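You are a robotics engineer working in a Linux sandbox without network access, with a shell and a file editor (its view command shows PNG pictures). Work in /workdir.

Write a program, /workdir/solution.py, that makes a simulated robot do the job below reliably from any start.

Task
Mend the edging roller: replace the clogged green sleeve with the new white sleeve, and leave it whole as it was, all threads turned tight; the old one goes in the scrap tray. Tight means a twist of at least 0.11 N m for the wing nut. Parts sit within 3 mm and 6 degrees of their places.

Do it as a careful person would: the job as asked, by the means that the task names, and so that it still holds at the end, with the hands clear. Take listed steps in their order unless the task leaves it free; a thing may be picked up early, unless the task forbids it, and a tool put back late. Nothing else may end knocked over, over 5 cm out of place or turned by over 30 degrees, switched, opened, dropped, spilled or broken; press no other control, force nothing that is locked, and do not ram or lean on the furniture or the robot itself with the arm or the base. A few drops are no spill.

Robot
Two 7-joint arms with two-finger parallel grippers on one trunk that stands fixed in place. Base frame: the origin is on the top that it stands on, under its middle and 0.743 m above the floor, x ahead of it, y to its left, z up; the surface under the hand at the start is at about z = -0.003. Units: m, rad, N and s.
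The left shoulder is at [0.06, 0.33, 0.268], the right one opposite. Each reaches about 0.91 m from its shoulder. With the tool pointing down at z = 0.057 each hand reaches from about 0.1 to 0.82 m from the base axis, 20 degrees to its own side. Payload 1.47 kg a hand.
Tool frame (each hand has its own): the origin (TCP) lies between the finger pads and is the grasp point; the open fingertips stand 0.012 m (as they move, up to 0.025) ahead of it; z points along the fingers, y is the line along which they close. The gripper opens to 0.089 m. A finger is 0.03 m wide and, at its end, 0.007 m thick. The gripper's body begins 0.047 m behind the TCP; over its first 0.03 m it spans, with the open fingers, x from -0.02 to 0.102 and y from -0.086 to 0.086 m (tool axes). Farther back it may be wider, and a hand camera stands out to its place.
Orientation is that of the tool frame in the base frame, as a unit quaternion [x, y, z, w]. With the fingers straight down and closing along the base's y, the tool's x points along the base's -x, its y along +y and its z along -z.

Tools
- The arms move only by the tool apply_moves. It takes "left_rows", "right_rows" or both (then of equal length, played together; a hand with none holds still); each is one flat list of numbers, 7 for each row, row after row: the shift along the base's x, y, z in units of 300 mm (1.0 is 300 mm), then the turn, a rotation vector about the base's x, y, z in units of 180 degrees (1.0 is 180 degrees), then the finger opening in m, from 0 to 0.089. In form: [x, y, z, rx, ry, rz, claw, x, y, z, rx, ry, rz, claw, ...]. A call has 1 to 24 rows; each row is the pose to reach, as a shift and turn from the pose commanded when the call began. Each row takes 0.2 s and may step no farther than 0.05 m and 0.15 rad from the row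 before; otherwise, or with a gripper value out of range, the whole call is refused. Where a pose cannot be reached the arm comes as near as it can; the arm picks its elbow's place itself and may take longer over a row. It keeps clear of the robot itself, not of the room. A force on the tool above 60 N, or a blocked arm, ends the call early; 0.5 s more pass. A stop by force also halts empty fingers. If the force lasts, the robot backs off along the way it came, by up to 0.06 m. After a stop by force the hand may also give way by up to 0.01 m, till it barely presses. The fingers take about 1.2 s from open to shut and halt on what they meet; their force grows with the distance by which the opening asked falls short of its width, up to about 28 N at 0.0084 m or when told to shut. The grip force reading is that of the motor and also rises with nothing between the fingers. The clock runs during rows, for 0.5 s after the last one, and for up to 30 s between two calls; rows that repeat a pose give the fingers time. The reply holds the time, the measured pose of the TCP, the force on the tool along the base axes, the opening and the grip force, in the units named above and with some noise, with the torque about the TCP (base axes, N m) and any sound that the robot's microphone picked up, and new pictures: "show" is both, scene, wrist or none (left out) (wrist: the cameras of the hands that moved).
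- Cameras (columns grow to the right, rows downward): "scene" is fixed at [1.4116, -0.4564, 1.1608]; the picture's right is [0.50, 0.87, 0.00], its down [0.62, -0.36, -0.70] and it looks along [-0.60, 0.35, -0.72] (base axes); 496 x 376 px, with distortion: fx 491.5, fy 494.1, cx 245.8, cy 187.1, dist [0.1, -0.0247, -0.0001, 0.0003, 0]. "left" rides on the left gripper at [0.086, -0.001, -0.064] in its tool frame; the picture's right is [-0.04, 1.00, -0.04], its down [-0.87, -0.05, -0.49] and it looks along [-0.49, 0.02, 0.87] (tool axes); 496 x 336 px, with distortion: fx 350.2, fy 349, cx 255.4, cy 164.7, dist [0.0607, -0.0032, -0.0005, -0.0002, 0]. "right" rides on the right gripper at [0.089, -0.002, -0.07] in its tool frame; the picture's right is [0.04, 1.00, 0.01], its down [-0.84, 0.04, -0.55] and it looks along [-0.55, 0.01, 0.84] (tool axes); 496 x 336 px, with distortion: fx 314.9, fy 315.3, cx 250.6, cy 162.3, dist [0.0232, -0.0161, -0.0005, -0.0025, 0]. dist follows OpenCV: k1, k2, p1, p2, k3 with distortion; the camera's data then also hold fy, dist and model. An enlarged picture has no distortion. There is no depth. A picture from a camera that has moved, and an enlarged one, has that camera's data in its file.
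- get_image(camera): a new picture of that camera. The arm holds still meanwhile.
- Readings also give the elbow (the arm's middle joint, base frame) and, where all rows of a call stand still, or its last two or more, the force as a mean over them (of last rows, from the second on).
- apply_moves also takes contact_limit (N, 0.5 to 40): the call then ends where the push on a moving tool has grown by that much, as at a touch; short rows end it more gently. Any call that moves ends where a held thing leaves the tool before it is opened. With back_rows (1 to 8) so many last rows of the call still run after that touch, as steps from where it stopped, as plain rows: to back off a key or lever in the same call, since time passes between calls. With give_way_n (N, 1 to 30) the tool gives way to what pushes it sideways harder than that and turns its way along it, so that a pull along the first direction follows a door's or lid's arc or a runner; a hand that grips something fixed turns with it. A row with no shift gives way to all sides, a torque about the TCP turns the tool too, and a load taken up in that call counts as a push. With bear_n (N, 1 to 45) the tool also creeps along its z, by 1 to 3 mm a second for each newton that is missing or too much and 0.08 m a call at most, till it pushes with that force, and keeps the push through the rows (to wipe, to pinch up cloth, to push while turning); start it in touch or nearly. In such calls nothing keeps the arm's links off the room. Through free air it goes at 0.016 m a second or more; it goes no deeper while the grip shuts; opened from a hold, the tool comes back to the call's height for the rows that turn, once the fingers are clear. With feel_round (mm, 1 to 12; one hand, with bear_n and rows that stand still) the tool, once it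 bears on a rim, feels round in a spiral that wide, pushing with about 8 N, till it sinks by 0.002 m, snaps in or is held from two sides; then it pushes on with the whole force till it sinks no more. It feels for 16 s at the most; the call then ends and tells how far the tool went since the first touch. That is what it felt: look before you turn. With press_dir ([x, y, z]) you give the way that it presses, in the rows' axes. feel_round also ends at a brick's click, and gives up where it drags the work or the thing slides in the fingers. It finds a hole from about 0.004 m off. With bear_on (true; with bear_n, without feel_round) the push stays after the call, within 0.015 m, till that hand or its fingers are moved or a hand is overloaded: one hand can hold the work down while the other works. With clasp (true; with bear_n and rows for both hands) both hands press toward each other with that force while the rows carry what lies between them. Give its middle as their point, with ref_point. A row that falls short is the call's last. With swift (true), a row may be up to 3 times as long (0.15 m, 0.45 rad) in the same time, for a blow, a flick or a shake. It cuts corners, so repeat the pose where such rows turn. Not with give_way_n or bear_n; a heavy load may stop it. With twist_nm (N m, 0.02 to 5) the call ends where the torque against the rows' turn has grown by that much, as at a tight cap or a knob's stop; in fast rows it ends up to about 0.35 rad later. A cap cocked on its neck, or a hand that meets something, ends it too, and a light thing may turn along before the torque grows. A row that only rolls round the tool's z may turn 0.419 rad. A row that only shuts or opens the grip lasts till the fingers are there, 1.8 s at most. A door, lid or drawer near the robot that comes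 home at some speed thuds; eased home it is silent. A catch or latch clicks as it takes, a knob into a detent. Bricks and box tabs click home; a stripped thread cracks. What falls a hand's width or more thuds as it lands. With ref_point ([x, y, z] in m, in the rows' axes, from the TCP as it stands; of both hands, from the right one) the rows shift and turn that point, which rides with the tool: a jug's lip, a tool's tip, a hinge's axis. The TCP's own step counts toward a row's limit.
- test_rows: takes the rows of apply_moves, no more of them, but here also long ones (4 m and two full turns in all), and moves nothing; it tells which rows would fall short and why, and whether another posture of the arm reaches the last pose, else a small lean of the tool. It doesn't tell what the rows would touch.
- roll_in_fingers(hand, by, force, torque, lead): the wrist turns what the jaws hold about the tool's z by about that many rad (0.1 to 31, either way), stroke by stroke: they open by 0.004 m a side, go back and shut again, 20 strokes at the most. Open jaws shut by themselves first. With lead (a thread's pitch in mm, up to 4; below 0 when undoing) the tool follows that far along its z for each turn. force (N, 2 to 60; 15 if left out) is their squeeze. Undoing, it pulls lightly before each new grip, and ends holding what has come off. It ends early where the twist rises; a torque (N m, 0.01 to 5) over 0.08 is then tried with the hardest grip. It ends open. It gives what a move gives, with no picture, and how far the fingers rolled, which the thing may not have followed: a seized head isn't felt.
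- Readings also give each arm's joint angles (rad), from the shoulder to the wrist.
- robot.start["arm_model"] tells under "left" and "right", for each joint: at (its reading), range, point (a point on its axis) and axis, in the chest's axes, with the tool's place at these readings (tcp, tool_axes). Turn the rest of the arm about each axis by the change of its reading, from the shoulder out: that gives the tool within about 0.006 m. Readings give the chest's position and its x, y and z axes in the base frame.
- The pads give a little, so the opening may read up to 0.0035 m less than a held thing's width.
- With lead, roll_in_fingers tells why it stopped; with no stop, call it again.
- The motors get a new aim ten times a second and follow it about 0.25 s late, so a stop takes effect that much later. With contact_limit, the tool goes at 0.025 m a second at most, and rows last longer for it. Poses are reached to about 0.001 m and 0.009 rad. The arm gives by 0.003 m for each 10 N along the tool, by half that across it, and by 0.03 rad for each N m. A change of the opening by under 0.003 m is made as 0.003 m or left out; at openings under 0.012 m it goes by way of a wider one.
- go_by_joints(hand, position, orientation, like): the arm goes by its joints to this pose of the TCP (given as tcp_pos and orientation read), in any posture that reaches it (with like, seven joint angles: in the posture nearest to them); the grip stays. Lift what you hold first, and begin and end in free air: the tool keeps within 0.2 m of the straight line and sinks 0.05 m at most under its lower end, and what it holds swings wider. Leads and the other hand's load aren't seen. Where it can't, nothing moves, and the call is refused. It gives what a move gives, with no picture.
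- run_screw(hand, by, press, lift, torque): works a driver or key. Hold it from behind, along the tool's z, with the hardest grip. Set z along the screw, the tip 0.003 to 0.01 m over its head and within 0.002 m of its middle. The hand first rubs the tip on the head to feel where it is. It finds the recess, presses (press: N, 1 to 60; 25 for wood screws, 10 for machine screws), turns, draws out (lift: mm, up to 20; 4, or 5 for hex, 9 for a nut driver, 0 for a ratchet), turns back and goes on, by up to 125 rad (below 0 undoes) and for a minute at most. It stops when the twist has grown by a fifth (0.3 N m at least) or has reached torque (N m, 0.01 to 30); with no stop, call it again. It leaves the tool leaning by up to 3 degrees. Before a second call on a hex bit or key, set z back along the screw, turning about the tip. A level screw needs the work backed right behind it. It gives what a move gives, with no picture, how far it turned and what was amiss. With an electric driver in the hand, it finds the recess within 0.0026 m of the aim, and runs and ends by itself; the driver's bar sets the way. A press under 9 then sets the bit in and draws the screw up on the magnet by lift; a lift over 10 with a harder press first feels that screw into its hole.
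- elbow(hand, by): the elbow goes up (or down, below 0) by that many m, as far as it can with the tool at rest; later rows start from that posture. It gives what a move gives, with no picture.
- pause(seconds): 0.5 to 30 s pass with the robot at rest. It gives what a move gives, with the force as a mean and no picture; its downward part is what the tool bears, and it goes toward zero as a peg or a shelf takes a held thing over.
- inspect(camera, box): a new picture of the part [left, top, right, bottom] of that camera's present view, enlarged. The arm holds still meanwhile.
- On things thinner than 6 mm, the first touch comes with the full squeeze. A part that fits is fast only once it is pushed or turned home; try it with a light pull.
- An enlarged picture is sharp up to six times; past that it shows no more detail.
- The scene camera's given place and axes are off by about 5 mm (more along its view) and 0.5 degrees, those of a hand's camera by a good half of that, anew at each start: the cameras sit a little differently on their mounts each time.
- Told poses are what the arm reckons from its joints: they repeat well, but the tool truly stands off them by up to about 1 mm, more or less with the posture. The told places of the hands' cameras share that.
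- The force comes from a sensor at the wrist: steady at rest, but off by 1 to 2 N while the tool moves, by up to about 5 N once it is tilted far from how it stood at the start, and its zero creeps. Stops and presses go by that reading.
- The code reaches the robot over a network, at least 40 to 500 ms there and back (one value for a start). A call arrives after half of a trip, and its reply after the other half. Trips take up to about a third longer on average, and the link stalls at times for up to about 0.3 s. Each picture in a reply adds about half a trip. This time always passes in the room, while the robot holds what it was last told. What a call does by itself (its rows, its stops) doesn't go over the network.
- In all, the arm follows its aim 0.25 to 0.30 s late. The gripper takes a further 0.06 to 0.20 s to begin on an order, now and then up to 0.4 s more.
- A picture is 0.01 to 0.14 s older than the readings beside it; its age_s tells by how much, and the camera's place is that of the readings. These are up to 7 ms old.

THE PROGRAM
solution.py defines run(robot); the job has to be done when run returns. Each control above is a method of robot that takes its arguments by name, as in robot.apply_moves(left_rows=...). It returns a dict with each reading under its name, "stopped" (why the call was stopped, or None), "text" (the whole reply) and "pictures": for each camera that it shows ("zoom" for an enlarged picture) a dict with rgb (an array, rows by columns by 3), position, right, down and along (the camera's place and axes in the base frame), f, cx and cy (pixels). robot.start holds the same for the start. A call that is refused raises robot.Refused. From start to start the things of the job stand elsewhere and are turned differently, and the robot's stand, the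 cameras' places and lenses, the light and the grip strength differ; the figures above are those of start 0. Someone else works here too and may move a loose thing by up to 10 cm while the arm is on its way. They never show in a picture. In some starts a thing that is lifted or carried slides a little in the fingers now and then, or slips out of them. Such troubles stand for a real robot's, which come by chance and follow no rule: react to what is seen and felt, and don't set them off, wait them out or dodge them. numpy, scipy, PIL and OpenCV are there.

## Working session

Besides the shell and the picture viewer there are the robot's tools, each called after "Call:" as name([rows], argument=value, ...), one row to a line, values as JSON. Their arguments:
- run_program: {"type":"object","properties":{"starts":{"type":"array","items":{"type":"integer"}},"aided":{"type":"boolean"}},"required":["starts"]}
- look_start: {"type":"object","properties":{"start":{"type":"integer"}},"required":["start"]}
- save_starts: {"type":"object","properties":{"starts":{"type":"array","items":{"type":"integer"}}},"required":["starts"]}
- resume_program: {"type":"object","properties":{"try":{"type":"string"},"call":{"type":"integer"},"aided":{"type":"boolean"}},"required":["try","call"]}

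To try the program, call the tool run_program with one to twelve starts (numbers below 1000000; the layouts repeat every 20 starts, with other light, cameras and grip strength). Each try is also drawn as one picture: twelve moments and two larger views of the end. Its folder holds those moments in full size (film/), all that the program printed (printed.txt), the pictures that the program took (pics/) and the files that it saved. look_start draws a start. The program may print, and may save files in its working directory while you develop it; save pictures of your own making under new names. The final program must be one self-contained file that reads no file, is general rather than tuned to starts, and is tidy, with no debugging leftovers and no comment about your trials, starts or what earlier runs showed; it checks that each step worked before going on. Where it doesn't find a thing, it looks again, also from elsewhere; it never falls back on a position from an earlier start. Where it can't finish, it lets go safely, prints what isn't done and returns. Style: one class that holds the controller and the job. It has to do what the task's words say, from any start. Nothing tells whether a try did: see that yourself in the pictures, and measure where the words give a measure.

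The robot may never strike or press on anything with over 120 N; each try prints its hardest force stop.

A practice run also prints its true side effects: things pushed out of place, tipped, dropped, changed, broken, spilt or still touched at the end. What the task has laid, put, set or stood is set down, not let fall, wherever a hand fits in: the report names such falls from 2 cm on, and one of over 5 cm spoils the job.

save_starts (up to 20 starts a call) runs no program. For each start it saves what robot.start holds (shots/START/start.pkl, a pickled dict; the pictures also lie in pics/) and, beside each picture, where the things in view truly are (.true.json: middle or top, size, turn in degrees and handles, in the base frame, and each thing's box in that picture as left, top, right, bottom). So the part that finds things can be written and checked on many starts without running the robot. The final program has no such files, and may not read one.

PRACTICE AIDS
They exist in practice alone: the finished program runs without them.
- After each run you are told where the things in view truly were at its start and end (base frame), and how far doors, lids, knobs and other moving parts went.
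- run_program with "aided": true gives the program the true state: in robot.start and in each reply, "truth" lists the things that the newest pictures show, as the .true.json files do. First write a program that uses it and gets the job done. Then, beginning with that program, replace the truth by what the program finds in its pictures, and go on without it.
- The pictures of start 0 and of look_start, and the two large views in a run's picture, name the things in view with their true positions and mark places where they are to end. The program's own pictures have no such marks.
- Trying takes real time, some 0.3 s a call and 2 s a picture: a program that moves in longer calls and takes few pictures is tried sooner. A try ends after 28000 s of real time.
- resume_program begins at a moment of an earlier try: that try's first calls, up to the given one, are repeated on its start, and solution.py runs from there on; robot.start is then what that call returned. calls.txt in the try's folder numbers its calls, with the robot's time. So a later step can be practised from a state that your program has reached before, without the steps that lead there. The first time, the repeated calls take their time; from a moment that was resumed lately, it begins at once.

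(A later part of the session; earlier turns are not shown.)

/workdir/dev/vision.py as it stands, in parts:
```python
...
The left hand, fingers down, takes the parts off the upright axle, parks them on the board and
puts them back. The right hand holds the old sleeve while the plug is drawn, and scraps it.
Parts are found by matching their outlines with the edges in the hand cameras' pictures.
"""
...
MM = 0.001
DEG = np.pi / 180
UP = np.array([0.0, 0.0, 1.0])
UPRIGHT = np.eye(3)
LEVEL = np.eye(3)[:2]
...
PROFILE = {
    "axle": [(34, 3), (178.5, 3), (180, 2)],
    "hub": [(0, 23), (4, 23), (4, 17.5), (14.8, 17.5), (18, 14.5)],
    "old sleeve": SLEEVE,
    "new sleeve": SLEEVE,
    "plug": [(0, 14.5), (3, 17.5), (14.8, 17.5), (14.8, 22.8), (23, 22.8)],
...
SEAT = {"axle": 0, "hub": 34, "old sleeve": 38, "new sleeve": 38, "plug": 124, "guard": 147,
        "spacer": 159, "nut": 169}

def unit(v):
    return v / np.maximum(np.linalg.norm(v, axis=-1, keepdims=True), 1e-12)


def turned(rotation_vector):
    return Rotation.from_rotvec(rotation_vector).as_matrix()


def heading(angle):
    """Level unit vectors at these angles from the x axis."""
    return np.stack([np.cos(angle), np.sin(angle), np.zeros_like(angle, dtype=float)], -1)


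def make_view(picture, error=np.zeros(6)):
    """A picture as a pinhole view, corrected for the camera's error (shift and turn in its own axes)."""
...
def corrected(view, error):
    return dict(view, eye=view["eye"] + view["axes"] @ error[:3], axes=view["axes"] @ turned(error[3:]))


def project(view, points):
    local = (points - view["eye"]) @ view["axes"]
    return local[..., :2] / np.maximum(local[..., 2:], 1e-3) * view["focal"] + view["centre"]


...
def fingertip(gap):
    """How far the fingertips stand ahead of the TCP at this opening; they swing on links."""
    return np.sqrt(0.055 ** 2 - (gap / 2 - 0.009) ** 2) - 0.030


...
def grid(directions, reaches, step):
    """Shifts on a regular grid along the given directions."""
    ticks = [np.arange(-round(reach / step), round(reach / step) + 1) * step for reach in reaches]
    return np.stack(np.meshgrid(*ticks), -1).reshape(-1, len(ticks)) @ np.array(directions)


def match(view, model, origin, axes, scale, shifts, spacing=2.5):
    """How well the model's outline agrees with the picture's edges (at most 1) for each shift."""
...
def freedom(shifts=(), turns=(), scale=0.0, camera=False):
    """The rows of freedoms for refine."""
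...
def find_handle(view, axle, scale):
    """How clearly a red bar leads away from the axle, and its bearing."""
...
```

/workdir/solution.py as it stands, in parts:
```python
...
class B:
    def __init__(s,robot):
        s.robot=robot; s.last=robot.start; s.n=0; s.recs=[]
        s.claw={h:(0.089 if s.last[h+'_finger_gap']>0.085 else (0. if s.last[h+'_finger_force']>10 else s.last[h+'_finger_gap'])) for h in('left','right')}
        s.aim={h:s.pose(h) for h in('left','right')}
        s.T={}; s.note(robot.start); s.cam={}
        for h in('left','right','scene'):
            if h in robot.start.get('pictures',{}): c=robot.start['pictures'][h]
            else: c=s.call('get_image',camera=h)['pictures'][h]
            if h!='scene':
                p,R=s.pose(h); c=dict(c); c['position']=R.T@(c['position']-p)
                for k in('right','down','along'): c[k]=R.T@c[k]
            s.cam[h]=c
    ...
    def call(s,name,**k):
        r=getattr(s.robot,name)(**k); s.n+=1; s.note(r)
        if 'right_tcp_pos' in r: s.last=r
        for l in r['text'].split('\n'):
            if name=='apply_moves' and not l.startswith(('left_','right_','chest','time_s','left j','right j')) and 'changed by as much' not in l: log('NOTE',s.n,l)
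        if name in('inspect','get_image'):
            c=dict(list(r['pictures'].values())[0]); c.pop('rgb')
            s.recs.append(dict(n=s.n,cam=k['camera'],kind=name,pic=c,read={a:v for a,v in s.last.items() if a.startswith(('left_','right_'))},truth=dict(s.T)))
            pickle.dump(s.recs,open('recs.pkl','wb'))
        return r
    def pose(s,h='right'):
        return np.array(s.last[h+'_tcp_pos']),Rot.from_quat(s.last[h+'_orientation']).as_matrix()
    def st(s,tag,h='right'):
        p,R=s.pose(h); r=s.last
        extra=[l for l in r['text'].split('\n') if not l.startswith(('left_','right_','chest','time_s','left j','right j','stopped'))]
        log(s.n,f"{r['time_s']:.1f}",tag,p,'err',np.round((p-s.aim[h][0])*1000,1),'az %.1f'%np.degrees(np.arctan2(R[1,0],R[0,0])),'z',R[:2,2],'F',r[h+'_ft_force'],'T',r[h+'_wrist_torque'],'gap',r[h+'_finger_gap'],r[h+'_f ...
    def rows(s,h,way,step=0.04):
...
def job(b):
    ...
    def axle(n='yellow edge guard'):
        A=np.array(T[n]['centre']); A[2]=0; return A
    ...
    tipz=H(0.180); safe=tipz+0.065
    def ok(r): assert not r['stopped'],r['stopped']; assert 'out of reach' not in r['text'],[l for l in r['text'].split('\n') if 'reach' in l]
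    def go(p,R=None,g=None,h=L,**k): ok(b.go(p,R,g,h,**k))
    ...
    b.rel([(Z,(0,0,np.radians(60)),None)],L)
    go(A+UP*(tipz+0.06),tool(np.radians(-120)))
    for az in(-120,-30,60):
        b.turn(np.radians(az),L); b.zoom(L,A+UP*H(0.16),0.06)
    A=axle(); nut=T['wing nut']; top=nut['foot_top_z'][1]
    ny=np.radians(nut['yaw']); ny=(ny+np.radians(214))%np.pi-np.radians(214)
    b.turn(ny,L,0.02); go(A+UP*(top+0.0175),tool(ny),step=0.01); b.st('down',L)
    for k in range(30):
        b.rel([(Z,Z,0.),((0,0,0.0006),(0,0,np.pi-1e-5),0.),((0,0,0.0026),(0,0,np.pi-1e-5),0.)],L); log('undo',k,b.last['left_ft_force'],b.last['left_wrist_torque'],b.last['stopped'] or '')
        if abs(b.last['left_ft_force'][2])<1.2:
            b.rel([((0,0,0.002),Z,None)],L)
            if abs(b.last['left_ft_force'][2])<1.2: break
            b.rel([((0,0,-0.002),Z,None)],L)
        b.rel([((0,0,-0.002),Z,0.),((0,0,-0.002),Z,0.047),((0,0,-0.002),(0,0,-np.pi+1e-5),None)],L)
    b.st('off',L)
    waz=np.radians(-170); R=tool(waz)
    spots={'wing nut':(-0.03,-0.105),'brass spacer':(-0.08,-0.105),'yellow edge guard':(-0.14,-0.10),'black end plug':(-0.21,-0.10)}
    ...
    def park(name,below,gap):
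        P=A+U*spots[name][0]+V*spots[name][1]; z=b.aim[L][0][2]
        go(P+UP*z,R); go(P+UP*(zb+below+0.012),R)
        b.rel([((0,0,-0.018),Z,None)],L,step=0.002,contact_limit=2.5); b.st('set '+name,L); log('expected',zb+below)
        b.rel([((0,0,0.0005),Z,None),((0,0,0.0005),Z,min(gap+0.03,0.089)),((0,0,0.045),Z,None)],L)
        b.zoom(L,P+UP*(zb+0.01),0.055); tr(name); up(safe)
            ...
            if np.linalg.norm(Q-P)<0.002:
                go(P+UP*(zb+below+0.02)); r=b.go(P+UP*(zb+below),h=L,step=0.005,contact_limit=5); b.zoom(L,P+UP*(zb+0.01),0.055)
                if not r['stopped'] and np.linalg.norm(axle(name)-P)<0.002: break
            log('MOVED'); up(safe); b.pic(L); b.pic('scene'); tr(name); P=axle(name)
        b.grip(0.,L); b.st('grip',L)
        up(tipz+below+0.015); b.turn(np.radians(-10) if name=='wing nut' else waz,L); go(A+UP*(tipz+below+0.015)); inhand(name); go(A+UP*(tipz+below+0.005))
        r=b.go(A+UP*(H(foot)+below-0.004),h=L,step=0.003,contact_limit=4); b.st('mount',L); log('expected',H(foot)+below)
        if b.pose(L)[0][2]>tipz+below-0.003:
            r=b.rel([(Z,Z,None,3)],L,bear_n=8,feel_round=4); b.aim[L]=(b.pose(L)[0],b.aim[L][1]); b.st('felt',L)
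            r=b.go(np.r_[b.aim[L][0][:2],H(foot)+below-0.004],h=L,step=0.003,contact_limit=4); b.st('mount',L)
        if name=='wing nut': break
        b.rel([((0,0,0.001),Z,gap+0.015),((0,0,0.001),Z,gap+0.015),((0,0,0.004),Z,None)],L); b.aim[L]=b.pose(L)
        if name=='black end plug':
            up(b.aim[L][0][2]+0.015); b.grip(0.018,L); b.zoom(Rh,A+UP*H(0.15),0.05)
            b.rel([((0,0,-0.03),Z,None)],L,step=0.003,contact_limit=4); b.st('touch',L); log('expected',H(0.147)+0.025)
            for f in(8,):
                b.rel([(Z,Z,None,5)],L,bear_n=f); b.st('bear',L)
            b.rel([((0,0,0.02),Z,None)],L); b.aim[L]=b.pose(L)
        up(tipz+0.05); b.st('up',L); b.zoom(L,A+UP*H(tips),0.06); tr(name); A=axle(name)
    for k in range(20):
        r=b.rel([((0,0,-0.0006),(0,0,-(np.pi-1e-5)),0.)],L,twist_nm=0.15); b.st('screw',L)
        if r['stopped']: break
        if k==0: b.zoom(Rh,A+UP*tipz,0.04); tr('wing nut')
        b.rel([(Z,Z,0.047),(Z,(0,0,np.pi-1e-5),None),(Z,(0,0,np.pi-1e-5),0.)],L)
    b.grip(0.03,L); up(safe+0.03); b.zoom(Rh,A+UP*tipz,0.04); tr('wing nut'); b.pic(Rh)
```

```bash
cd /workdir && cat > dev/job.py <<'E'


def tool_axes(azimuth, tilt=0.0):
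    """The tool's axes with its camera toward azimuth; tilt swings the fingers that way from straight down."""
    return turned(UP * azimuth) @ np.diag([1.0, -1.0, -1.0]) @ turned([0, tilt, 0])


def nearest(angle, to, period=2 * np.pi):
    """The angle, changed by whole periods to lie as near as can be to another."""
    return (angle - to + period / 2) % period + to - period / 2


def bearing_of(vector):
    return np.arctan2(vector[1], vector[0])


def with_height(point, z):
    return np.array([point[0], point[1], z])


def hand_balls(position, azimuth, tilt, opening):
    """Balls (x, y, z, radius) that fill out the hand in this pose."""
    balls = [(0.085, 0, -0.075, 0.03), (0.045, 0, -0.09, 0.035)]
    for side in (-1, 1):
        balls += [(0, side * 0.035, -0.09, 0.045), (0, side * (opening / 2 + 0.02), -0.03, 0.024)]
        balls += [(x, side * (opening / 2 + 0.004), 0.015, 0.008) for x in (-0.009, 0.009)]
    balls = np.array(balls)
    return np.column_stack([position + balls[:, :3] @ tool_axes(azimuth, tilt).T, balls[:, 3]])


def require(condition, complaint):
    if not condition:
        raise RuntimeError(complaint)


class RollerRepair:
    """The robot's controller and the job. A step that fails raises RuntimeError and is tried again."""

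    def __init__(self, robot):
        self.robot = robot
        self.reading = robot.start
        self.aim, self.aim_axes, self.lens = {}, {}, {}
        self.rows = []
        self.lens_error = {LEFT: np.zeros(6), RIGHT: np.zeros(6)}
        self.held = {LEFT: None, RIGHT: None}
        for hand in (LEFT, RIGHT):
            self.adopt_measured_pose(hand, WIDE_OPEN)
            position, axes = self.measured(hand)
            view = make_view(robot.start["pictures"][hand])
            self.lens[hand] = dict(view, eye=(view["eye"] - position) @ axes, axes=axes.T @ view["axes"])
        self.scale = 1.0
        self.axle = None        # where the axle's line meets the board
        self.handle = None      # bearing of the roller's handle
        self.tray = None
        self.stack = ["axle", "hub", "old sleeve", "plug", "guard", "spacer", "nut"]
        self.loose = {}         # pose of each part that lies about

    # Moving

    def call(self, control, **arguments):
        reply = getattr(self.robot, control)(**arguments)
        if "left_tcp_pos" in reply:
            self.reading = reply
        return reply

    def measured(self, hand):
        return (np.array(self.reading[hand + "_tcp_pos"]),
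                Rotation.from_quat(self.reading[hand + "_orientation"]).as_matrix())

    def gap(self, hand):
        return self.reading[hand + "_finger_gap"]

    def force(self, hand):
        return np.array(self.reading[hand + "_ft_force"])

    @staticmethod
    def neutral(hand, position):
        """The azimuth at which the wrist is in the middle of its range."""
        return bearing_of(position - SHOULDER[hand])

    def adopt_measured_pose(self, hand, opening):
        position, axes = self.measured(hand)
        azimuth = nearest(bearing_of(axes[:, 1]) + np.pi / 2, self.neutral(hand, position))
        self.aim[hand] = np.r_[position, azimuth, np.arctan2(axes[2, 0], -axes[2, 2]), opening]
        self.aim_axes[hand] = axes

    def plan(self, hand, to=None, by=0.0, azimuth=None, tilt=None, opening=None, step=0.04, turn_step=0.4):
        """Add a straight leg to the next move. A row is x, y, z, azimuth, tilt and opening."""
        if not self.rows and not np.allclose(self.aim_axes[hand], tool_axes(*self.aim[hand][3:5])):
            self.rows = [self.aim[hand]]
        start = self.rows[-1] if self.rows else self.aim[hand]
        end = np.r_[(start[:3] if to is None else to) + by,
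                    [old if new is None else new for old, new in zip(start[3:], (azimuth, tilt, opening))]]
        end[5] = np.clip(end[5], 0, WIDE_OPEN)
        shift, turn = np.linalg.norm((end - start)[:3]), np.linalg.norm((end - start)[3:5])
        if shift > 2 * MM or max(abs(start[4]), abs(end[4])) > 0.005:
            turn_step = min(turn_step, 0.14)
        count = int(np.ceil(max(shift / step, turn / turn_step, 1)))
        self.rows += list(np.linspace(np.r_[start[:5], end[5]], end, count + 1)[1:])

    def move(self, hand, feel=None, **leg):
        """Play the planned legs and this one. Tells whether a stop that was asked for in feel ended it."""
        self.plan(hand, **leg)
        rows, self.rows = self.rows, []
        for batch in np.array_split(rows, (len(rows) + 23) // 24):
            start, end = self.aim[hand], batch[-1]
            numbers = [np.r_[(row[:3] - start[:3]) / 0.3,
                             Rotation.from_matrix(tool_axes(*row[3:5]) @ self.aim_axes[hand].T).as_rotvec() / np.pi,
                             row[5]] for row in batch]
            reply = self.call("apply_moves", **{hand + "_rows": np.ravel(numbers).tolist()}, **(feel or {}))
            stopped, position = reply["stopped"], self.measured(hand)[0]
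            self.aim[hand], self.aim_axes[hand] = end.copy(), tool_axes(*end[3:5])
            if stopped and "row's line" in stopped:
                way = unit((end - start)[:3])
                self.aim[hand][:3] = start[:3] + way * ((position - start[:3]) @ way)
            elif stopped or "out of reach" in reply["text"]:
                self.adopt_measured_pose(hand, end[5])
            self.check_grip(hand)
            if stopped:
                require(feel, f"the {hand} hand was stopped on its way")
                return True
            require(feel or np.linalg.norm(position - end[:3]) < 0.015, f"the {hand} hand cannot reach its place")
        return False

    def creep(self, hand, to, limit=5.0, step=5 * MM):
        """Go slowly toward a place, and tell whether a touch ended it."""
        return self.move(hand, {"contact_limit": limit}, to=to, step=step)

    def travel(self, hand, position, azimuth=None, opening=None):
        """Go above a place with the fingers down, high enough to pass over everything."""
        name = self.held[hand]
        hanging = GRIP[name][0] * self.scale * MM if name else 0.0
        high = with_height(position, max(self.level(AXLE_TIP) + max(0.06, hanging + 0.045), position[2]))
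        if self.aim[hand][2] < high[2] - 0.02:
            self.plan(hand, to=with_height(self.aim[hand], high[2]))
        middle = self.neutral(hand, position)
        limits = middle - ROLL_RANGE, middle + ROLL_RANGE
        self.plan(hand, to=high, tilt=0.0, azimuth=np.clip(self.aim[hand][3], *limits), opening=opening)
        self.move(hand, azimuth=None if azimuth is None else np.clip(nearest(azimuth, middle), *limits))

    def width(self, name):
        return GRIP[name][1] * self.scale * MM

    def grips(self, hand, name):
        return abs(self.gap(hand) - self.width(name)) < min(4 * MM, 0.6 * self.width(name))

    def close_on(self, hand, name):
        self.move(hand, opening=0.0)
        require(self.grips(hand, name), f"the fingers missed the {name}")

    def check_grip(self, hand):
        name = self.held[hand]
        if name and not self.grips(hand, name):
            self.held[hand] = None
            self.loose[name] = {"origin": with_height(self.aim[hand], self.level(0)), "axes": UPRIGHT}
            raise RuntimeError(f"the {name} slipped out of the fingers")

    def release(self, hand):
        self.held[hand] = None
        self.move(hand, opening=self.gap(hand) + 0.02)

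    # Knowing the place

    def level(self, height):
        """The z of a height above the board that is given in the roller's proportions."""
        return self.axle[2] + height * self.scale * MM

    def grip_height(self, name):
        """How far the TCP is above the foot of a part that the fingers hold from above."""
        return GRIP[name][0] * self.scale * MM + fingertip(self.width(name))

    def clearance(self, balls, ignored=None):
        """The least distance between the balls and the things on the board."""
        along, across = heading(self.handle), heading(self.handle + np.pi / 2)
        posts = [(self.axle + (along * u + across * v + UP * top) * self.scale * MM, radius)
                 for u, v, radius, top in FRAME[ignored == "axle":]]
        posts += [(pose["origin"] + UP * (PROFILE[name][-1][0] + 9) * self.scale * MM, RADIUS[name])
                  for name, pose in self.loose.items() if name != ignored]
        return min(np.min(np.maximum(np.linalg.norm(balls[:, :2] - top[:2], axis=1) - radius * self.scale * MM,
                                     balls[:, 2] - top[2]) - balls[:, 3]) for top, radius in posts)

    def roomiest(self, position, azimuths, opening, ignored=None, tilt=0.0):
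        """The first azimuth at which the hand has ample room, or else the best; and that room."""
        rooms = [min(self.clearance(hand_balls(position, azimuth, tilt, opening), ignored), AMPLE)
                 for azimuth in azimuths]
        return azimuths[np.argmax(rooms)], max(rooms)

    def azimuths(self, hand, position):
        """The azimuths that the wrist allows at a place, the nearest to the present one first."""
        allowed = self.neutral(hand, position) + np.linspace(-ROLL_RANGE, ROLL_RANGE, 29)
        return sorted(allowed, key=lambda azimuth: abs(azimuth - self.aim[hand][3]))

    def free_spot(self, hand, name):
        """A place on the board with room for a part and the hand, and the hand's azimuth there."""
        choices = []
        for across in (-0.1, 0.1, -0.035, 0.035):
            for along in np.arange(-0.03, -0.25, -0.01):
                spot = self.axle + heading(self.handle) * along + heading(self.handle + np.pi / 2) * across
                if spot[0] > 0.17:
                    azimuth, room = self.roomiest(spot + UP * self.grip_height(name), self.azimuths(hand, spot)[::2],
                                                  self.width(name) + 0.02)
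                    own = self.clearance(np.array([[*spot, RADIUS[name] * self.scale * MM]]))
                    choices.append((min(room, own), spot, azimuth))
        return max(choices, key=lambda choice: choice[0])[1:]

    # Seeing

    def look(self, hand, target, half_width):
        """An enlarged picture of the target from this hand's camera."""
        position, axes = self.measured(hand)
        lens, local = self.lens[hand], (target - position) @ axes
        size = np.array(lens["rgb"].shape[1::-1])
        share = lens["focal"][0] * half_width / np.linalg.norm(local - lens["eye"]) / size[0]
        half = size * np.clip(share, 1 / 12, 1 / 2)
        middle = np.clip(project(lens, local), half, size - half)
        reply = self.call("inspect", camera=hand, box=np.r_[middle - half, middle + half].astype(int).tolist())
        return dict(make_view(reply["pictures"]["zoom"], self.lens_error[hand]), hand=(position, axes, self.gap(hand)))

    def stack_model(self):
        return {name: SEAT[name] for name in self.stack if name != "nut"}

    def find_roller(self):
        """Find the roller's rough place and size, from where the hands are or else from elsewhere."""
        model = {name: SEAT[name] for name in ("old sleeve", "plug", "guard", "spacer")}
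        views = [make_view(self.robot.start["pictures"][hand]) for hand in (LEFT, RIGHT)]
        self.move(RIGHT, to=REST[RIGHT], azimuth=0.0)
        for vantage in ([0.45, 0.05, 0.42], [0.55, 0.2, 0.42], [0.35, -0.05, 0.42], REST[LEFT]):
            score, self.axle, self.scale = max(((*scan(view, model, np.array([0.45, 0, 0]), 0.32, UPRIGHT, scale), scale)
                                                for view in views for scale in SCALES), key=lambda found: found[0])
            redness, self.handle = max(find_handle(view, self.axle, self.scale) for view in views)
            if score > 0.25 and redness > 0.3:
                return
            self.move(LEFT, to=np.array(vantage), azimuth=self.neutral(LEFT, vantage) - ROLL_RANGE)
            views = [make_view(self.call("get_image", camera=LEFT)["pictures"][LEFT])]
        raise RuntimeError("the roller is nowhere to be seen")

    def circle_axle(self, count):
        """Pictures of the top of the stack, taken from all round."""
        top = with_height(self.axle, self.level(min(SEAT[self.stack[-1]] + PROFILE[self.stack[-1]][-1][0], 165)))
        azimuths = self.neutral(LEFT, self.axle) + (np.arange(count) - (count - 1) / 2) * 2 * np.pi / count
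        views = []
        for azimuth in azimuths[::1 if self.aim[LEFT][3] < azimuths.mean() else -1]:
            self.travel(LEFT, self.axle, azimuth, 0.07)
            views.append(self.look(LEFT, top, 0.065))
        return views

    def fit_camera(self, around, others, scales):
        """Fit the roller's place and the left camera's error to views from all round, and others.

        The camera's error turns with the hand, so the axle is in the middle of where the views show it.
        """
        model = self.stack_model()
        _, places, scale = max(((*zip(*(scan(view, model, self.axle, 0.025, UPRIGHT, scale) for view in around)), scale)
                                for scale in scales), key=lambda found: sum(found[0]))
        fit = {"origin": np.mean(places, 0), "scale": scale}
        error = np.r_[np.mean([(fit["origin"] - place) @ view["axes"] for place, view in zip(places, around)], 0), 0, 0, 0]
        for views in (around, around + others):
            fit = refine([corrected(view, error) for view in views], model, fit["origin"], UPRIGHT, fit["scale"],
                         freedom(LEVEL * 5 * MM, scale=np.std(scales), camera=True))
            error += fit["error"]
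        require(fit["quality"] > 0.35, "the roller does not look as it should")
        self.axle, self.scale = fit["origin"], fit["scale"]
        return error

    def read_nut(self, views):
        """The pose of the wing nut on the axle, or None if it is not there."""
        seat, lifts = with_height(self.axle, self.level(SEAT["nut"] + 3)), grid([UP], [6 * MM], 0.4 * MM)
        yaws = np.arange(0, 180, 4) * DEG
        scores = np.array([np.mean([match(view, {"nut": 0}, seat, turned(UP * yaw), self.scale, lifts, 1.5)
                                    for view in views], 0) for yaw in yaws])
        i, j = np.unravel_index(scores.argmax(), scores.shape)
        if scores[i, j] < 0.27:
            return None
        return refine(views, {"nut": 0}, seat + lifts[j], turned(UP * yaws[i]), self.scale,
                      freedom(np.eye(3) * MM, [UP * 0.1]))

    def touch_down(self, expected):
        """The height at which the left fingertips meet something, near the expected one."""
        reach = fingertip(self.gap(LEFT))
        require(not self.creep(LEFT, with_height(self.aim[LEFT], expected + reach + 0.018)), "something is in the way")
        require(self.creep(LEFT, with_height(self.aim[LEFT], expected + reach - 0.02), 3.0, 1.7 * MM), "nothing was felt")
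        height = self.measured(LEFT)[0][2] - reach
        self.move(LEFT, by=UP * 0.012)
        return height

    def measure_roller(self):
        """Measure the roller's place by sight, its size by touch, and with them the left camera's error."""
        self.lens_error[LEFT] = np.zeros(6)
        self.travel(LEFT, with_height(self.axle, self.level(AXLE_TIP) + 0.16))
        others = [self.look(LEFT, with_height(self.axle, self.level(GUARD_DISC)), 0.08)]
        around = self.circle_axle(3)
        error = self.fit_camera(around, [], SCALES)
        nut = self.read_nut([corrected(view, error) for view in around])
        require(nut, "the wing nut is not to be seen")
        self.travel(LEFT, self.axle, nearest(bearing_of(nut["axes"][:, 0]), self.neutral(LEFT, self.axle), np.pi), 0.038)
        disc = self.touch_down(self.level(GUARD_DISC))
        self.move(LEFT, opening=WIDE_OPEN)
        others.append(self.look(LEFT, with_height(self.axle, disc), 0.065))
        self.lens_error[LEFT] = error
        self.find("new sleeve")
        self.travel(LEFT, *self.free_spot(LEFT, "spacer"), 0.018)
        self.move(LEFT, to=with_height(self.aim[LEFT], self.level(0) + 0.07), step=0.025)
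        self.axle[2] = self.touch_down(disc - GUARD_DISC * self.scale * MM)
        self.lens_error[LEFT] = self.fit_camera(around, others, [(disc - self.axle[2]) / (GUARD_DISC * MM)])

    def check_stack(self):
        """Look at the stack from two sides: note where the axle is now, and check that the top part is seated."""
        model = self.stack_model()
        views = self.circle_axle(2)
        places = [scan(view, model, self.axle, 0.02, UPRIGHT, self.scale)[1] for view in views]
        fit = refine(views, model, np.mean(places, 0), UPRIGHT, self.scale, freedom(np.eye(3) * 3 * MM))
        require(fit["quality"] > 0.35 and abs(fit["origin"][2] - self.axle[2]) < 2 * MM,
                f"the {self.stack[-1]} does not sit as it should")
        self.axle[:2] = fit["origin"][:2]
        return views

    def sight(self, name, place, reach):
        """Look for a loose part within reach of a place; its pose, or None."""
        top = UP * PROFILE[name][-1][0] * self.scale * MM
        view = self.look(LEFT, place + top * 0.8, 1.4 * (reach + RADIUS[name] * MM))
        yaws = np.arange(0, 180, 6) * DEG if name == "nut" else [0.0]
        score, origin, axes = max(((*scan(view, {name: 0}, place, reach, turned(UP * yaw), self.scale), turned(UP * yaw))
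                                   for yaw in yaws), key=lambda found: found[0])
        if score < 0.3:
            return None
        fit = refine([view], {name: 0}, origin, axes, self.scale, freedom(LEVEL * 3 * MM, [UP * 0.1] * (name == "nut")))
        return fit if fit["quality"] > 0.45 else None

    def find(self, name):
        """Find a loose part: where it was last, then in ever wider circles, then all again from another side."""
        last = self.loose[name]["origin"] if name in self.loose else self.axle - heading(self.handle) * 0.1
        places = [place for place in last + grid(LEVEL, [0.24, 0.24], 0.12)
                  if place[0] > 0.1 and 0.2 < np.linalg.norm((place - SHOULDER[LEFT])[:2]) < 0.64]
        places.sort(key=lambda place: np.linalg.norm(place - last))
        for side in (-1, 1):
            for place in places:
                self.travel(LEFT, place, self.neutral(LEFT, place) + side * np.pi / 2,
                            None if self.held[LEFT] else WIDE_OPEN)
                pose = self.sight(name, place, 0.065)
                pose = pose and self.sight(name, pose["origin"], 0.012)
                if pose:
                    self.loose[name] = pose
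                    return pose
        raise RuntimeError(f"the {name} is nowhere to be seen")

    # Handling loose parts

    def pick_up(self, name):
        """Take a loose part with the left hand, making sure on the way down that it is still there."""
        pose = self.find(name)
        opening, grasp = self.width(name) + 0.024, pose["origin"] + UP * self.grip_height(name)
        azimuths = self.azimuths(LEFT, grasp)
        if name == "nut":
            wings = bearing_of(pose["axes"][:, 0])
            azimuths = [a for a in wings + np.arange(-2, 3) * np.pi if abs(a - self.neutral(LEFT, grasp)) < ROLL_RANGE]
        self.travel(LEFT, grasp, self.roomiest(grasp, azimuths, opening, name)[0], opening)
        self.move(LEFT, to=grasp + UP * 0.05, step=0.025)
        near = self.sight(name, pose["origin"], 0.012)
        require(near and np.linalg.norm(near["origin"] - pose["origin"]) < 4 * MM, f"the {name} has been moved")
        grasp = near["origin"] + UP * self.grip_height(name)
        self.move(LEFT, to=grasp + UP * 0.03,
                  azimuth=nearest(bearing_of(near["axes"][:, 0]), self.aim[LEFT][3], np.pi) if name == "nut" else None)
        require(not self.creep(LEFT, grasp), f"the fingers met something on the way to the {name}")
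        between = self.sight(name, near["origin"], 0.012)
        require(between and np.linalg.norm(between["origin"] - near["origin"]) < 2 * MM, f"the {name} has been moved")
        self.close_on(LEFT, name)
        self.held[LEFT] = name
        del self.loose[name]

    def park(self, hand):
        """Set what the hand holds down on the board."""
        name = self.held[hand]
        spot, azimuth = self.free_spot(hand, name)
        standing = spot + UP * self.grip_height(name)
        self.travel(hand, spot, azimuth)
        self.move(hand, to=standing + UP * 0.04, step=0.025)
        self.creep(hand, standing - UP * 7 * MM, 2.5, 2 * MM)
        self.release(hand)
        self.loose[name] = {"origin": spot, "axes": UPRIGHT}
        self.move(hand, by=UP * 0.04, step=0.02)

    # Taking the roller apart

    def grip_nut(self):
        nut = self.read_nut(self.check_stack())
        require(nut, "the wing nut is not on the axle")
        azimuth = nearest(bearing_of(nut["axes"][:, 0]), self.neutral(LEFT, self.axle), np.pi)
        self.travel(LEFT, self.axle, azimuth, 0.02)
        require(not self.creep(LEFT, with_height(self.axle, nut["origin"][2] + self.grip_height("nut"))),
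                "the fingers met something on the way to the nut")
        rest = self.force(LEFT)[2]
        self.close_on(LEFT, "nut")
        return rest

    def nut_holds(self, rest):
        """Pull lightly at the nut; if the thread holds it, go back."""
        for pulled in (2 * MM, 4 * MM):
            self.move(LEFT, by=UP * 2 * MM)
            if rest - self.force(LEFT)[2] > 1.3:
                self.plan(LEFT, by=-UP * pulled)
                return True
        return False

    def regrip_nut(self, azimuth):
        """Let go of the wings, turn back to this azimuth and take them again; gives the force at rest."""
        self.plan(LEFT, opening=0.047 * self.scale)
        self.plan(LEFT, to=with_height(self.axle, self.rows[-1][2]), tilt=0.0)
        self.move(LEFT, azimuth=azimuth)
        self.plan(LEFT, opening=0.0)
        return self.force(LEFT)[2]

    def take_off_nut(self):
        middle = self.neutral(LEFT, self.axle)
        rest = self.grip_nut()
        for _ in range(MOST_STROKES):
            turn = middle + np.pi / 2 - self.aim[LEFT][3]
            self.plan(LEFT, azimuth=middle + np.pi / 2, by=UP * PITCH * turn / (2 * np.pi))
            if not self.nut_holds(rest):
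                self.lift_off("nut")
                self.park(LEFT)
                return
            rest = self.regrip_nut(middle - np.pi / 2)
        raise RuntimeError("the wing nut does not come off")

    def lift_off(self, name):
        """Draw the gripped part up off the axle."""
        self.stack.remove(name)
        self.held[LEFT] = name
        clear = with_height(self.axle, self.level(AXLE_TIP) + self.grip_height(name) + 0.012)
        require(not self.creep(LEFT, clear, 15.0), f"the {name} sticks on the axle")

    def take_off(self, name):
        """Take the spacer, the guard or the plug off the axle and park it."""
        for other in list(self.loose):
            self.find(other)
        self.check_stack()
        self.travel(LEFT, self.axle, opening=self.width(name) + 0.02)
        if name == "plug":
            self.steady_sleeve()
        grasp = with_height(self.axle, self.level(SEAT[name]) + self.grip_height(name))
        require(not self.creep(LEFT, grasp), f"the fingers met something on the way to the {name}")
        self.close_on(LEFT, name)
        if name == "plug":
            self.move(LEFT, by=UP * 0.016, step=MM)
        self.lift_off(name)
        if name == "plug":
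            self.withdraw(RIGHT)
        self.park(LEFT)

    def steady_sleeve(self):
        """Hold the old sleeve from the side with the right hand, whose camera hangs below the left hand."""
        middle = with_height(self.axle, self.level(112))
        azimuth = self.roomiest(middle, np.arange(-110, -69, 10) * DEG, 0.08, "axle", -55 * DEG)[0]
        self.travel(LEFT, self.axle, azimuth + np.pi)
        self.plan(RIGHT, azimuth=azimuth, opening=0.078)
        self.move(RIGHT, to=middle + heading(azimuth) * 0.088 + UP * 0.04, tilt=-55 * DEG)
        require(not self.creep(RIGHT, middle + heading(azimuth) * 8 * MM, 6.0), "the right hand met something")
        self.close_on(RIGHT, "old sleeve")

    def withdraw(self, hand):
        """Open the hand, draw it back along its fingers and take it to its place of rest."""
        self.release(hand)
        self.plan(hand, by=-self.aim_axes[hand][:, 2] * 0.08, step=0.02)
        self.travel(hand, REST[hand])

    def scrap_sleeve(self):
        """Lift the old sleeve off the axle with the right hand and stand it in the tray."""
        self.check_stack()
        self.travel(LEFT, REST[LEFT])
        azimuth = self.neutral(RIGHT, self.axle) - 8 * DEG
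        grasp = with_height(self.axle, self.level(125)) - heading(azimuth) * 4 * MM
        hanging = grasp[2] - self.level(SEAT["old sleeve"])
        self.plan(RIGHT, azimuth=azimuth, opening=0.08)
        self.plan(RIGHT, to=grasp - heading(azimuth) * 0.06 + UP * 0.09, tilt=45 * DEG)
        self.move(RIGHT, to=grasp - heading(azimuth) * 0.06 + UP * 0.025, step=0.02)
        require(not self.creep(RIGHT, grasp, 6.0), "the right hand met something")
        self.close_on(RIGHT, "old sleeve")
        self.stack.remove("old sleeve")
        self.held[RIGHT] = "old sleeve"
        require(not self.creep(RIGHT, with_height(grasp, self.level(AXLE_TIP) + hanging + 0.025), 20.0, 7 * MM),
                "the old sleeve sticks on the axle")
        self.locate_tray()
        azimuth = self.neutral(RIGHT, self.tray)
        standing = self.tray - heading(self.handle) * 0.008 - heading(self.handle + np.pi / 2) * 0.018 + UP * (hanging + 4 * MM)
        self.plan(RIGHT, to=standing + UP * 0.135 - heading(azimuth) * 0.03, azimuth=azimuth + 0.1)
        self.move(RIGHT, to=standing + UP * 0.055, step=0.02)
        self.creep(RIGHT, standing - UP * 0.012, 4.0, 3 * MM)
        require(self.aim[RIGHT][2] < standing[2] + 0.02, "the old sleeve met the tray's rim")
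        self.release(RIGHT)
        self.plan(RIGHT, by=UP * 0.03 - self.aim_axes[RIGHT][:, 2] * 0.07, step=0.02)
        self.locate_tray()
        self.travel(RIGHT, REST[RIGHT])

    def locate_tray(self):
        """Find the tray by looking ahead with the tilted right hand, first beyond the roller's handle."""
        last = self.axle + heading(self.handle) * 0.33 if self.tray is None else self.tray
        for place in sorted(last + grid(LEVEL, [0.1, 0.2], 0.1), key=lambda place: np.linalg.norm(place - last)):
            azimuth = self.neutral(RIGHT, place) + 0.1
            vantage = with_height(place - heading(azimuth) * 0.19, self.level(AXLE_TIP) + 0.11)
            if np.linalg.norm(vantage - SHOULDER[RIGHT]) < 0.76:
                self.move(RIGHT, to=vantage, azimuth=azimuth, tilt=45 * DEG)
                view = self.look(RIGHT, place, 0.4)
                score, found = find_tray(view, place, self.handle, 0.08)
                if score > 0.72:
                    self.tray = found
                    return view
        raise RuntimeError("the scrap tray is nowhere to be seen")

    # Putting it together

    def put_on(self, name):
        """Fetch a part and lower it over the axle."""
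        self.pick_up(name)
        self.travel(LEFT, self.axle, self.neutral(LEFT, self.axle) + np.pi / 2 if name == "nut" else None)
        below = self.grip_height(name)
        self.move(LEFT, to=with_height(self.axle, self.level(AXLE_TIP) + below + 0.015), step=0.02)
        self.look(LEFT, self.aim[LEFT][:3] - UP * 0.025, 0.05)
        seated = self.level(SEAT[name]) + below
        self.creep(LEFT, with_height(self.axle, seated - 4 * MM), 4.0, 3 * MM)
        if self.aim[LEFT][2] > seated + SLACK[name] * self.scale * MM:
            self.feel_for_hole()
            self.creep(LEFT, with_height(self.aim[LEFT], seated - 4 * MM), 4.0, 3 * MM)
        require(self.aim[LEFT][2] < seated + SLACK[name] * self.scale * MM, f"the {name} does not go onto the axle")
        self.stack.append(name)
        if name == "nut":
            self.held[LEFT] = None
            self.screw_down()
            return
        self.plan(LEFT, by=UP * 0.5 * MM)
        self.release(LEFT)
        self.move(LEFT, by=UP * 0.025, step=0.015)

    def feel_for_hole(self):
        """Feel round with the held part till it sinks, then ease the sideways push."""
        self.plan(LEFT)
        self.plan(LEFT)
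        self.move(LEFT, {"bear_n": 8, "feel_round": 4})
        self.adopt_measured_pose(LEFT, 0.0)
        self.move(LEFT, by=with_height(self.force(LEFT), 0) * 0.2 * MM)

    def press_plug(self):
        """Push the plug home with the fingertips, on both sides of the axle."""
        home = self.level(SEAT["guard"])
        self.travel(LEFT, self.axle, opening=0.018)
        for push in (20.0, 36.0):
            self.creep(LEFT, with_height(self.axle, home + 0.02), 4.0)
            self.creep(LEFT, with_height(self.axle, home + 0.01), push, 1.3 * MM)
            self.move(LEFT, by=UP * 0.015)
            if self.touch_down(home) < home + 1.5 * MM:
                return
        raise RuntimeError("the plug does not go home")

    def screw_down(self):
        """Turn the gripped nut down in half turns till it bears, then tighten it slowly."""
        middle = self.neutral(LEFT, self.axle)
        for _ in range(MOST_STROKES):
            if self.turn_nut(middle - np.pi / 2 - self.aim[LEFT][3], 0.135, 0.07):
                break
            self.regrip_nut(middle + np.pi / 2)
            self.move(LEFT)
        for _ in range(4):
            twist = self.reading["left_wrist_torque"][2]
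            if twist > TIGHT:
                self.release(LEFT)
                self.move(LEFT, by=UP * 0.025, step=0.015)
                return
            self.turn_nut(-0.4, 0.02, max(TIGHT - twist + 0.02, 0.03))
        raise RuntimeError("the wing nut does not come tight")

    def turn_nut(self, angle, step, twist):
        """Turn the left hand about the axle, following the thread; tells whether the twist grew by that much."""
        start = self.aim[LEFT]
        for turn in np.linspace(0, angle, int(abs(angle) / step) + 2)[1:]:
            self.plan(LEFT, to=self.axle + turned(UP * turn) @ (start[:3] - self.axle), by=UP * PITCH * turn / (2 * np.pi),
                      azimuth=start[3] + turn)
        return self.move(LEFT, {"twist_nm": twist})

    # The job

    def let_go(self):
        """Bring both hands into free air, empty: what they carry is set down on the board."""
        self.rows = []
        for hand in (RIGHT, LEFT):
            if self.held[hand]:
                self.park(hand)
            if np.linalg.norm(self.aim[hand][:3] - REST[hand]) > 0.01:
                self.withdraw(hand)

    def persist(self, step, *arguments):
        for attempt in range(ATTEMPTS):
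            try:
                return step(*arguments)
            except RuntimeError:
                self.let_go()
                if attempt == ATTEMPTS - 1:
                    raise

    def run(self):
        self.find_roller()
        self.persist(self.measure_roller)
        self.persist(self.take_off_nut)
        for name in ("spacer", "guard", "plug"):
            self.persist(self.take_off, name)
        self.persist(self.scrap_sleeve)
        for name in ("new sleeve", "plug", "guard", "spacer", "nut"):
            self.persist(self.check_stack)
            self.persist(self.put_on, name)
            if name == "plug":
                self.persist(self.press_plug)
        self.read_nut(self.check_stack())
        self.travel(LEFT, REST[LEFT])


def run(robot):
    RollerRepair(robot).run()
E
python3 - <<'E'
s=open('/workdir/dev/vision.py').read()
s=s.replace('''

def unit(v):''','''AXLE_TIP = 180
GUARD_DISC = 150
SCALES = np.arange(0.88, 1.13, 0.04)
RADIUS = {"old sleeve": 28, "new sleeve": 28, "plug": 23, "guard": 29, "spacer": 9, "nut": 19}
# Where a part is gripped from above: the fingertips' height over its foot, and its width there.
GRIP = {"old sleeve": (81, 53), "new sleeve": (81, 53), "plug": (16.2, 45), "guard": (5.5, 22.6),
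        "spacer": (2.2, 18), "nut": (13.5, 3.1)}
# How far above its seat a part may stop when it is lowered lightly over the axle.
SLACK = {"new sleeve": 3, "plug": 15, "guard": 3, "spacer": 3, "nut": 8.3}
# Upright cylinders round the stack, the frame, the vice and their base: place along and across
# the handle, radius and top.
FRAME = [(0, 0, 30, 190), (42, 0, 6, 95), (80, 0, 10, 100), (120, 0, 15, 110), (200, 0, 70, 120),
         *((u, v, 36, 19) for u in (-25, 20, 65, 110) for v in (-28, 28))]
PITCH = 1.2 * MM
TIGHT = 0.19            # N m, with a margin over what is asked
MOST_STROKES = 24
ATTEMPTS = 3

LEFT, RIGHT = "left", "right"
SHOULDER = {LEFT: np.array([0.06, 0.33, 0.268]), RIGHT: np.array([0.06, -0.33, 0.268])}
REST = {LEFT: np.array([0.35, 0.27, 0.35]), RIGHT: np.array([0.36, -0.33, 0.35])}
WIDE_OPEN = 0.089
ROLL_RANGE = 145 * DEG
AMPLE = 0.018


def unit(v):''',1).replace('169}\n\nAXLE','169}\nAXLE')
open('/workdir/dev/vision.py','w').write(s)
E
cat > dev/tail.py <<'E'


# ---- development logging ----
import pickle, time, traceback
np.set_printoptions(precision=1, suppress=True, linewidth=250)
_N={'nut':'wing nut','spacer':'brass spacer','guard':'yellow edge guard','plug':'black end plug','new sleeve':'new white sleeve','hub':'grey inner hub','old sleeve':'clogged green sleeve','tray':'scrap tray','frame':'clamped roller frame'}
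_S={'n':0,'T':{},'recs':[],'said':{},'depth':0}
def _log(*a):
    with open('log.txt','a') as f: print(*a,file=f)
def _f(x):
    if isinstance(x,dict):
        if 'rgb' in x: return 'view'
        if 'origin' in x: return 'at%s yaw%.0f tilt%.0f'%(x['origin']*1000,bearing_of(x['axes'][:,0])/DEG,np.arccos(np.clip(x['axes'][2,2],-1,1))/DEG)+(' q%.2f s%.3f'%(x['quality'],x['scale']) if 'quality' in x else '')
        return ','.join(f'{k}={_f(v)}' for k,v in x.items())
    if isinstance(x,np.ndarray): return str(x*1000) if x.ndim==1 else 'M'
    if isinstance(x,(float,np.floating)): return '%.4g'%x
    if isinstance(x,(list,tuple)): return '('+' '.join(_f(v) for v in x[:6])+')'
    return getattr(x,'__name__',str(x))
def _truth(r):
    for t in r.get('truth') or []: _S['T'][t['name']]=t
    for k,n in _N.items():
        t=_S['T'].get(n)
        if t:
            now=(t['centre'],t['tilt']); old=_S['said'].get(k)
            if old is None or np.linalg.norm(np.subtract(now[0],old[0]))>0.0015 or abs(now[1]-old[1])>1:
                _S['said'][k]=now; _log('      TRUE',k,np.r_[t['centre'][:2],t['foot_top_z'][0]]*1000,'yaw',t['yaw'],'tilt',t['tilt'])
def _call(self,control,_c=RollerRepair.call,**k):
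    r=_c(self,control,**k); _S['n']+=1; d=self.reading
    if control in('inspect','get_image'):
        c=dict(list(r['pictures'].values())[0]); c.pop('rgb'); _log('  #%d pic'%_S['n'],k['camera']); _truth(r)
        _S['recs'].append(dict(n=_S['n'],cam=k['camera'],kind=control,pic=c,read={a:v for a,v in d.items() if a.startswith(('left_','right_'))},truth=dict(_S['T']),
            held=dict(self.held),stack=list(self.stack),scale=self.scale,axle=np.copy(self.axle),err=dict(self.lens_error),by=[f.name for f in traceback.extract_stack() if f.name[0]!='_'][-4:]))
    else:
        h=RIGHT if 'right_rows' in k or k.get('hand')==RIGHT else LEFT; p,R=self.measured(h)
        extra=[l for l in r['text'].split('\n') if not l.startswith(('left_','right_','chest','time_s','left j','right j')) and 'changed by as much' not in l]
        _log('  #%d %.0fs'%(_S['n'],d['time_s']),h[0].upper(),p*1000,'az%.0f t%.0f'%(bearing_of(R[:,0])/DEG,np.arctan2(R[2,0],-R[2,2])/DEG),'F',self.force(h),'Tz',d[h+'_wrist_torque'][2],'gap %.1f'%(self.gap(h)*1000),'STOP' if r['stopped'] else '',*(['NOTE']+extra if extra else []))
    return r
RollerRepair.call=_call
def _wrap(name,pre):
    g=getattr(RollerRepair,name)
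    def _w(self,*a,**k):
        if pre: _log('>',name,_f(a))
        try: r=g(self,*a,**k)
        except RuntimeError as e:
            if not hasattr(e,'said'): e.said=1; _log('FAIL #%d'%_S['n'],name,e); print('#%d'%_S['n'],e)
            raise
        if not pre: _log(' =',name,_f(a),'->',_f(r),_S.pop('sc',''))
        return r
    _w.__name__=name; setattr(RollerRepair,name,_w)
for _n in [n for n,v in vars(RollerRepair).items() if callable(v) and not isinstance(v,staticmethod)]:
    if _n in('sight','fit_camera','read_nut','touch_down','free_spot','held_pose'): _wrap(_n,False)
    elif _n not in '__init__ call measured gap force adopt_measured_pose plan move creep travel width grips check_grip level grip_height clearance roomiest azimuths look stack_model persist run close_on release circle_axle nut_holds regrip_nut turn_nut play hanging'.split(): _wrap(_n,True)
def scan(*a,_g=scan,**k):
    r=_g(*a,**k); _S['sc']=max(round(float(r[0]),2),_S.get('sc',0)); return r
def refine(*a,_g=refine,**k):
    r=_g(*a,**k)
    if len(a[1])>1: _log('   refine',list(a[1])[-1],_f(r),_S.pop('sc',''))
    return r
def find_tray(*a,_g=find_tray):
    r=_g(*a); _log('   tray',_f(r)); return r
def run(robot):
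    t0=time.time(); c0=time.process_time(); _truth(robot.start); job=RollerRepair(robot)
    try: job.run()
    except Exception: print(traceback.format_exc()[-500:]); _log(traceback.format_exc())
    pickle.dump(_S['recs'],open('recs.pkl','wb')); print('calls',_S['n'],'pics',len(_S['recs']),'real %.0f cpu %.0f'%(time.time()-t0,time.process_time()-c0))
E
cat > mk.sh <<'E'
cd /workdir; cat dev/vision.py dev/job.py dev/tail.py > solution.py; python3 -c "import solution"
E
chmod +x mk.sh; ./mk.sh
```

```text
(no output)
```

```bash
cd /workdir && python3 - <<'E'
s=open('dev/job.py').read()
s=s.replace('''        self.plan(hand, by=-self.aim_axes[hand][:, 2] * 0.08, step=0.02)
        self.travel(hand, REST[hand])
''','''        self.move(hand, by=-self.aim_axes[hand][:, 2] * 0.08, step=0.02)
        if hand == RIGHT:
            self.move(hand, to=REST[hand], tilt=0.0)
        else:
            self.travel(hand, REST[hand])
''').replace('''        self.locate_tray()
        self.travel(RIGHT, REST[RIGHT])''','''        self.locate_tray()
        self.move(RIGHT, to=REST[RIGHT] + heading(azimuth) * 0.15)''')
open('dev/job.py','w').write(s)
E
./mk.sh
```

```text
(no output)
```

Call:
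run_program(starts=[9,10,11], aided=true)

```text
start 9: the program ran to its end; ended at 371 s after 149 calls; force stops 0; side effects: none; picture: runs/009_start9/film.png
truly, at the start (base frame, m): new white sleeve middle [0.441, 0.084, 0.055], turned -31.0 degrees; black end plug middle [0.508, -0.041, 0.143], turned -4.0 degrees; yellow edge guard middle [0.508, -0.041, 0.161], turned -4.0 degrees; brass spacer middle [0.508, -0.041, 0.171], turned -4.0 degrees; wing nut middle [0.508, -0.041, 0.188], turned -50.0 degrees; clogged green sleeve middle [0.508, -0.041, 0.094], turned -4.0 degrees; roller scrap top [0.842, -0.062, 0.008], turned -4.0 degrees
truly, at the end (base frame, m): new white sleeve middle [0.441, 0.084, 0.055], turned -31.0 degrees; grey inner hub middle [0.507, -0.04, 0.048], turned -4.0 degrees; black end plug middle [0.353, 0.067, 0.016], turned 85.0 degrees; yellow edge guard middle [0.333, -0.133, 0.01], turned -52.0 degrees; brass spacer middle [0.393, -0.135, 0.008], turned -59.0 degrees; wing nut middle [0.454, -0.138, 0.014], turned -112.0 degrees; clogged green sleeve middle [0.507, -0.04, 0.094], turned -4.0 degrees; roller scrap top [0.842, -0.062, 0.008], turned -4.0 degrees; clamped roller frame middle [0.61, -0.047, 0.096], turned -4.0 degrees; repair board middle [0.543, -0.043, 0.001], turned -4.0 degrees
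#147 the left hand cannot reach its place
#149 the left hand cannot reach its place
by=-self.aim_axes[hand][:, 2] * 0.08, step=0.02)
    ~~~~~~~~~^^^^^^^^^^^^^^^^^^^^^^^^^^^^^^^^^^^^^^^^^^^^^^^^^^^^^^^
  File "solution.py", line 427, in move
    require(feel or np.linalg.norm(position - end[:3]) < 0.015, f"the {hand} hand cannot reach its place")
    ~~~~~~~^^^^^^^^^^^^^^^^^^^^^^^^^^^^^^^^^^^^^^^^^^^^^^^^^^^^^^^^^^^^^^^^^^^^^^^^^^^^^^^^^^^^^^^^^^^^^^^
  File "solution.py", line 338, in require
    raise RuntimeError(complaint)
RuntimeError: the left hand cannot reach its place

calls 149 pics 38 real 598 cpu 34

start 10: the program ran to its end; ended at 450 s after 195 calls; force stops 0; side effects: none; picture: runs/009_start10/film.png
truly, at the start (base frame, m): new white sleeve middle [0.292, 0.072, 0.049], turned -44.0 degrees; yellow edge guard middle [0.4, 0.025, 0.154], turned 5.0 degrees; brass spacer middle [0.4, 0.025, 0.165], turned 5.0 degrees; wing nut middle [0.4, 0.025, 0.183], turned 169.0 degrees; clogged green sleeve middle [0.4, 0.025, 0.088], turned 5.0 degrees; roller scrap top [0.733, 0.052, 0.002], turned 5.0 degrees; repair board middle [0.435, 0.028, -0.005], turned 5.0 degrees; clamped roller frame middle [0.502, 0.033, 0.09], turned 5.0 degrees
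truly, at the end (base frame, m): new white sleeve middle [0.292, 0.072, 0.049], turned -44.0 degrees; grey inner hub middle [0.399, 0.025, 0.042], turned 6.0 degrees; black end plug middle [0.212, 0.11, 0.01], turned 62.0 degrees; yellow edge guard middle [0.248, -0.087, 0.004], turned 5.0 degrees; brass spacer middle [0.308, -0.083, 0.003], turned -40.0 degrees; wing nut middle [0.357, -0.079, 0.008], turned -96.0 degrees; clogged green sleeve middle [0.726, 0.038, 0.053], turned 3.0 degrees; roller scrap top [0.733, 0.052, 0.002], turned 5.0 degrees; clamped roller frame middle [0.501, 0.033, 0.09], turned 5.0 degrees; repair board middle [0.434, 0.028, -0.005], turned 5.0 degrees
#165 the new sleeve has been moved
#180 the new sleeve has been moved
#192 the new sleeve has been moved
~~~~~~~~~^^^^^^
  File "solution.py", line 966, in _w
    try: r=g(self,*a,**k)
           ~^^^^^^^^^^^^^
  File "solution.py", line 670, in pick_up
    require(between and np.linalg.norm(between["origin"] - near["origin"]) < 2 * MM, f"the {name} has been moved")
    ~~~~~~~^^^^^^^^^^^^^^^^^^^^^^^^^^^^^^^^^^^^^^^^^^^^^^^^^^^^^^^^^^^^^^^^^^^^^^^^^^^^^^^^^^^^^^^^^^^^^^^^^^^^^^^
  File "solution.py", line 338, in require
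    raise RuntimeError(complaint)
RuntimeError: the new sleeve has been moved

calls 195 pics 51 real 642 cpu 32

start 11: the program ran to its end; ended at 800 s after 334 calls; force stops 0; side effects: none; picture: runs/009_start11/film.png
truly, at the start (base frame, m): new white sleeve middle [0.351, 0.087, 0.051], turned 164.0 degrees; yellow edge guard middle [0.426, -0.016, 0.156], turned -7.0 degrees; brass spacer middle [0.426, -0.016, 0.166], turned -7.0 degrees; wing nut middle [0.426, -0.016, 0.182], turned -7.0 degrees; clogged green sleeve middle [0.426, -0.016, 0.089], turned -7.0 degrees; roller scrap top [0.762, -0.055, 0.004], turned -7.0 degrees; repair board middle [0.459, -0.02, -0.003], turned -7.0 degrees; clamped roller frame middle [0.527, -0.028, 0.092], turned -7.0 degrees
truly, at the end (base frame, m): new white sleeve middle [0.426, -0.015, 0.089], turned 164.0 degrees; yellow edge guard middle [0.425, -0.015, 0.156], turned -58.0 degrees; brass spacer middle [0.425, -0.015, 0.166], turned 123.0 degrees; wing nut middle [0.425, -0.015, 0.182], turned 164.0 degrees; clogged green sleeve middle [0.749, -0.071, 0.055], turned -26.0 degrees; roller scrap top [0.762, -0.055, 0.004], turned -7.0 degrees; clamped roller frame middle [0.526, -0.028, 0.092], turned -7.0 degrees; repair board middle [0.459, -0.02, -0.003], turned -7.0 degrees
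calls 334 pics 74 real 1473 cpu 45
```

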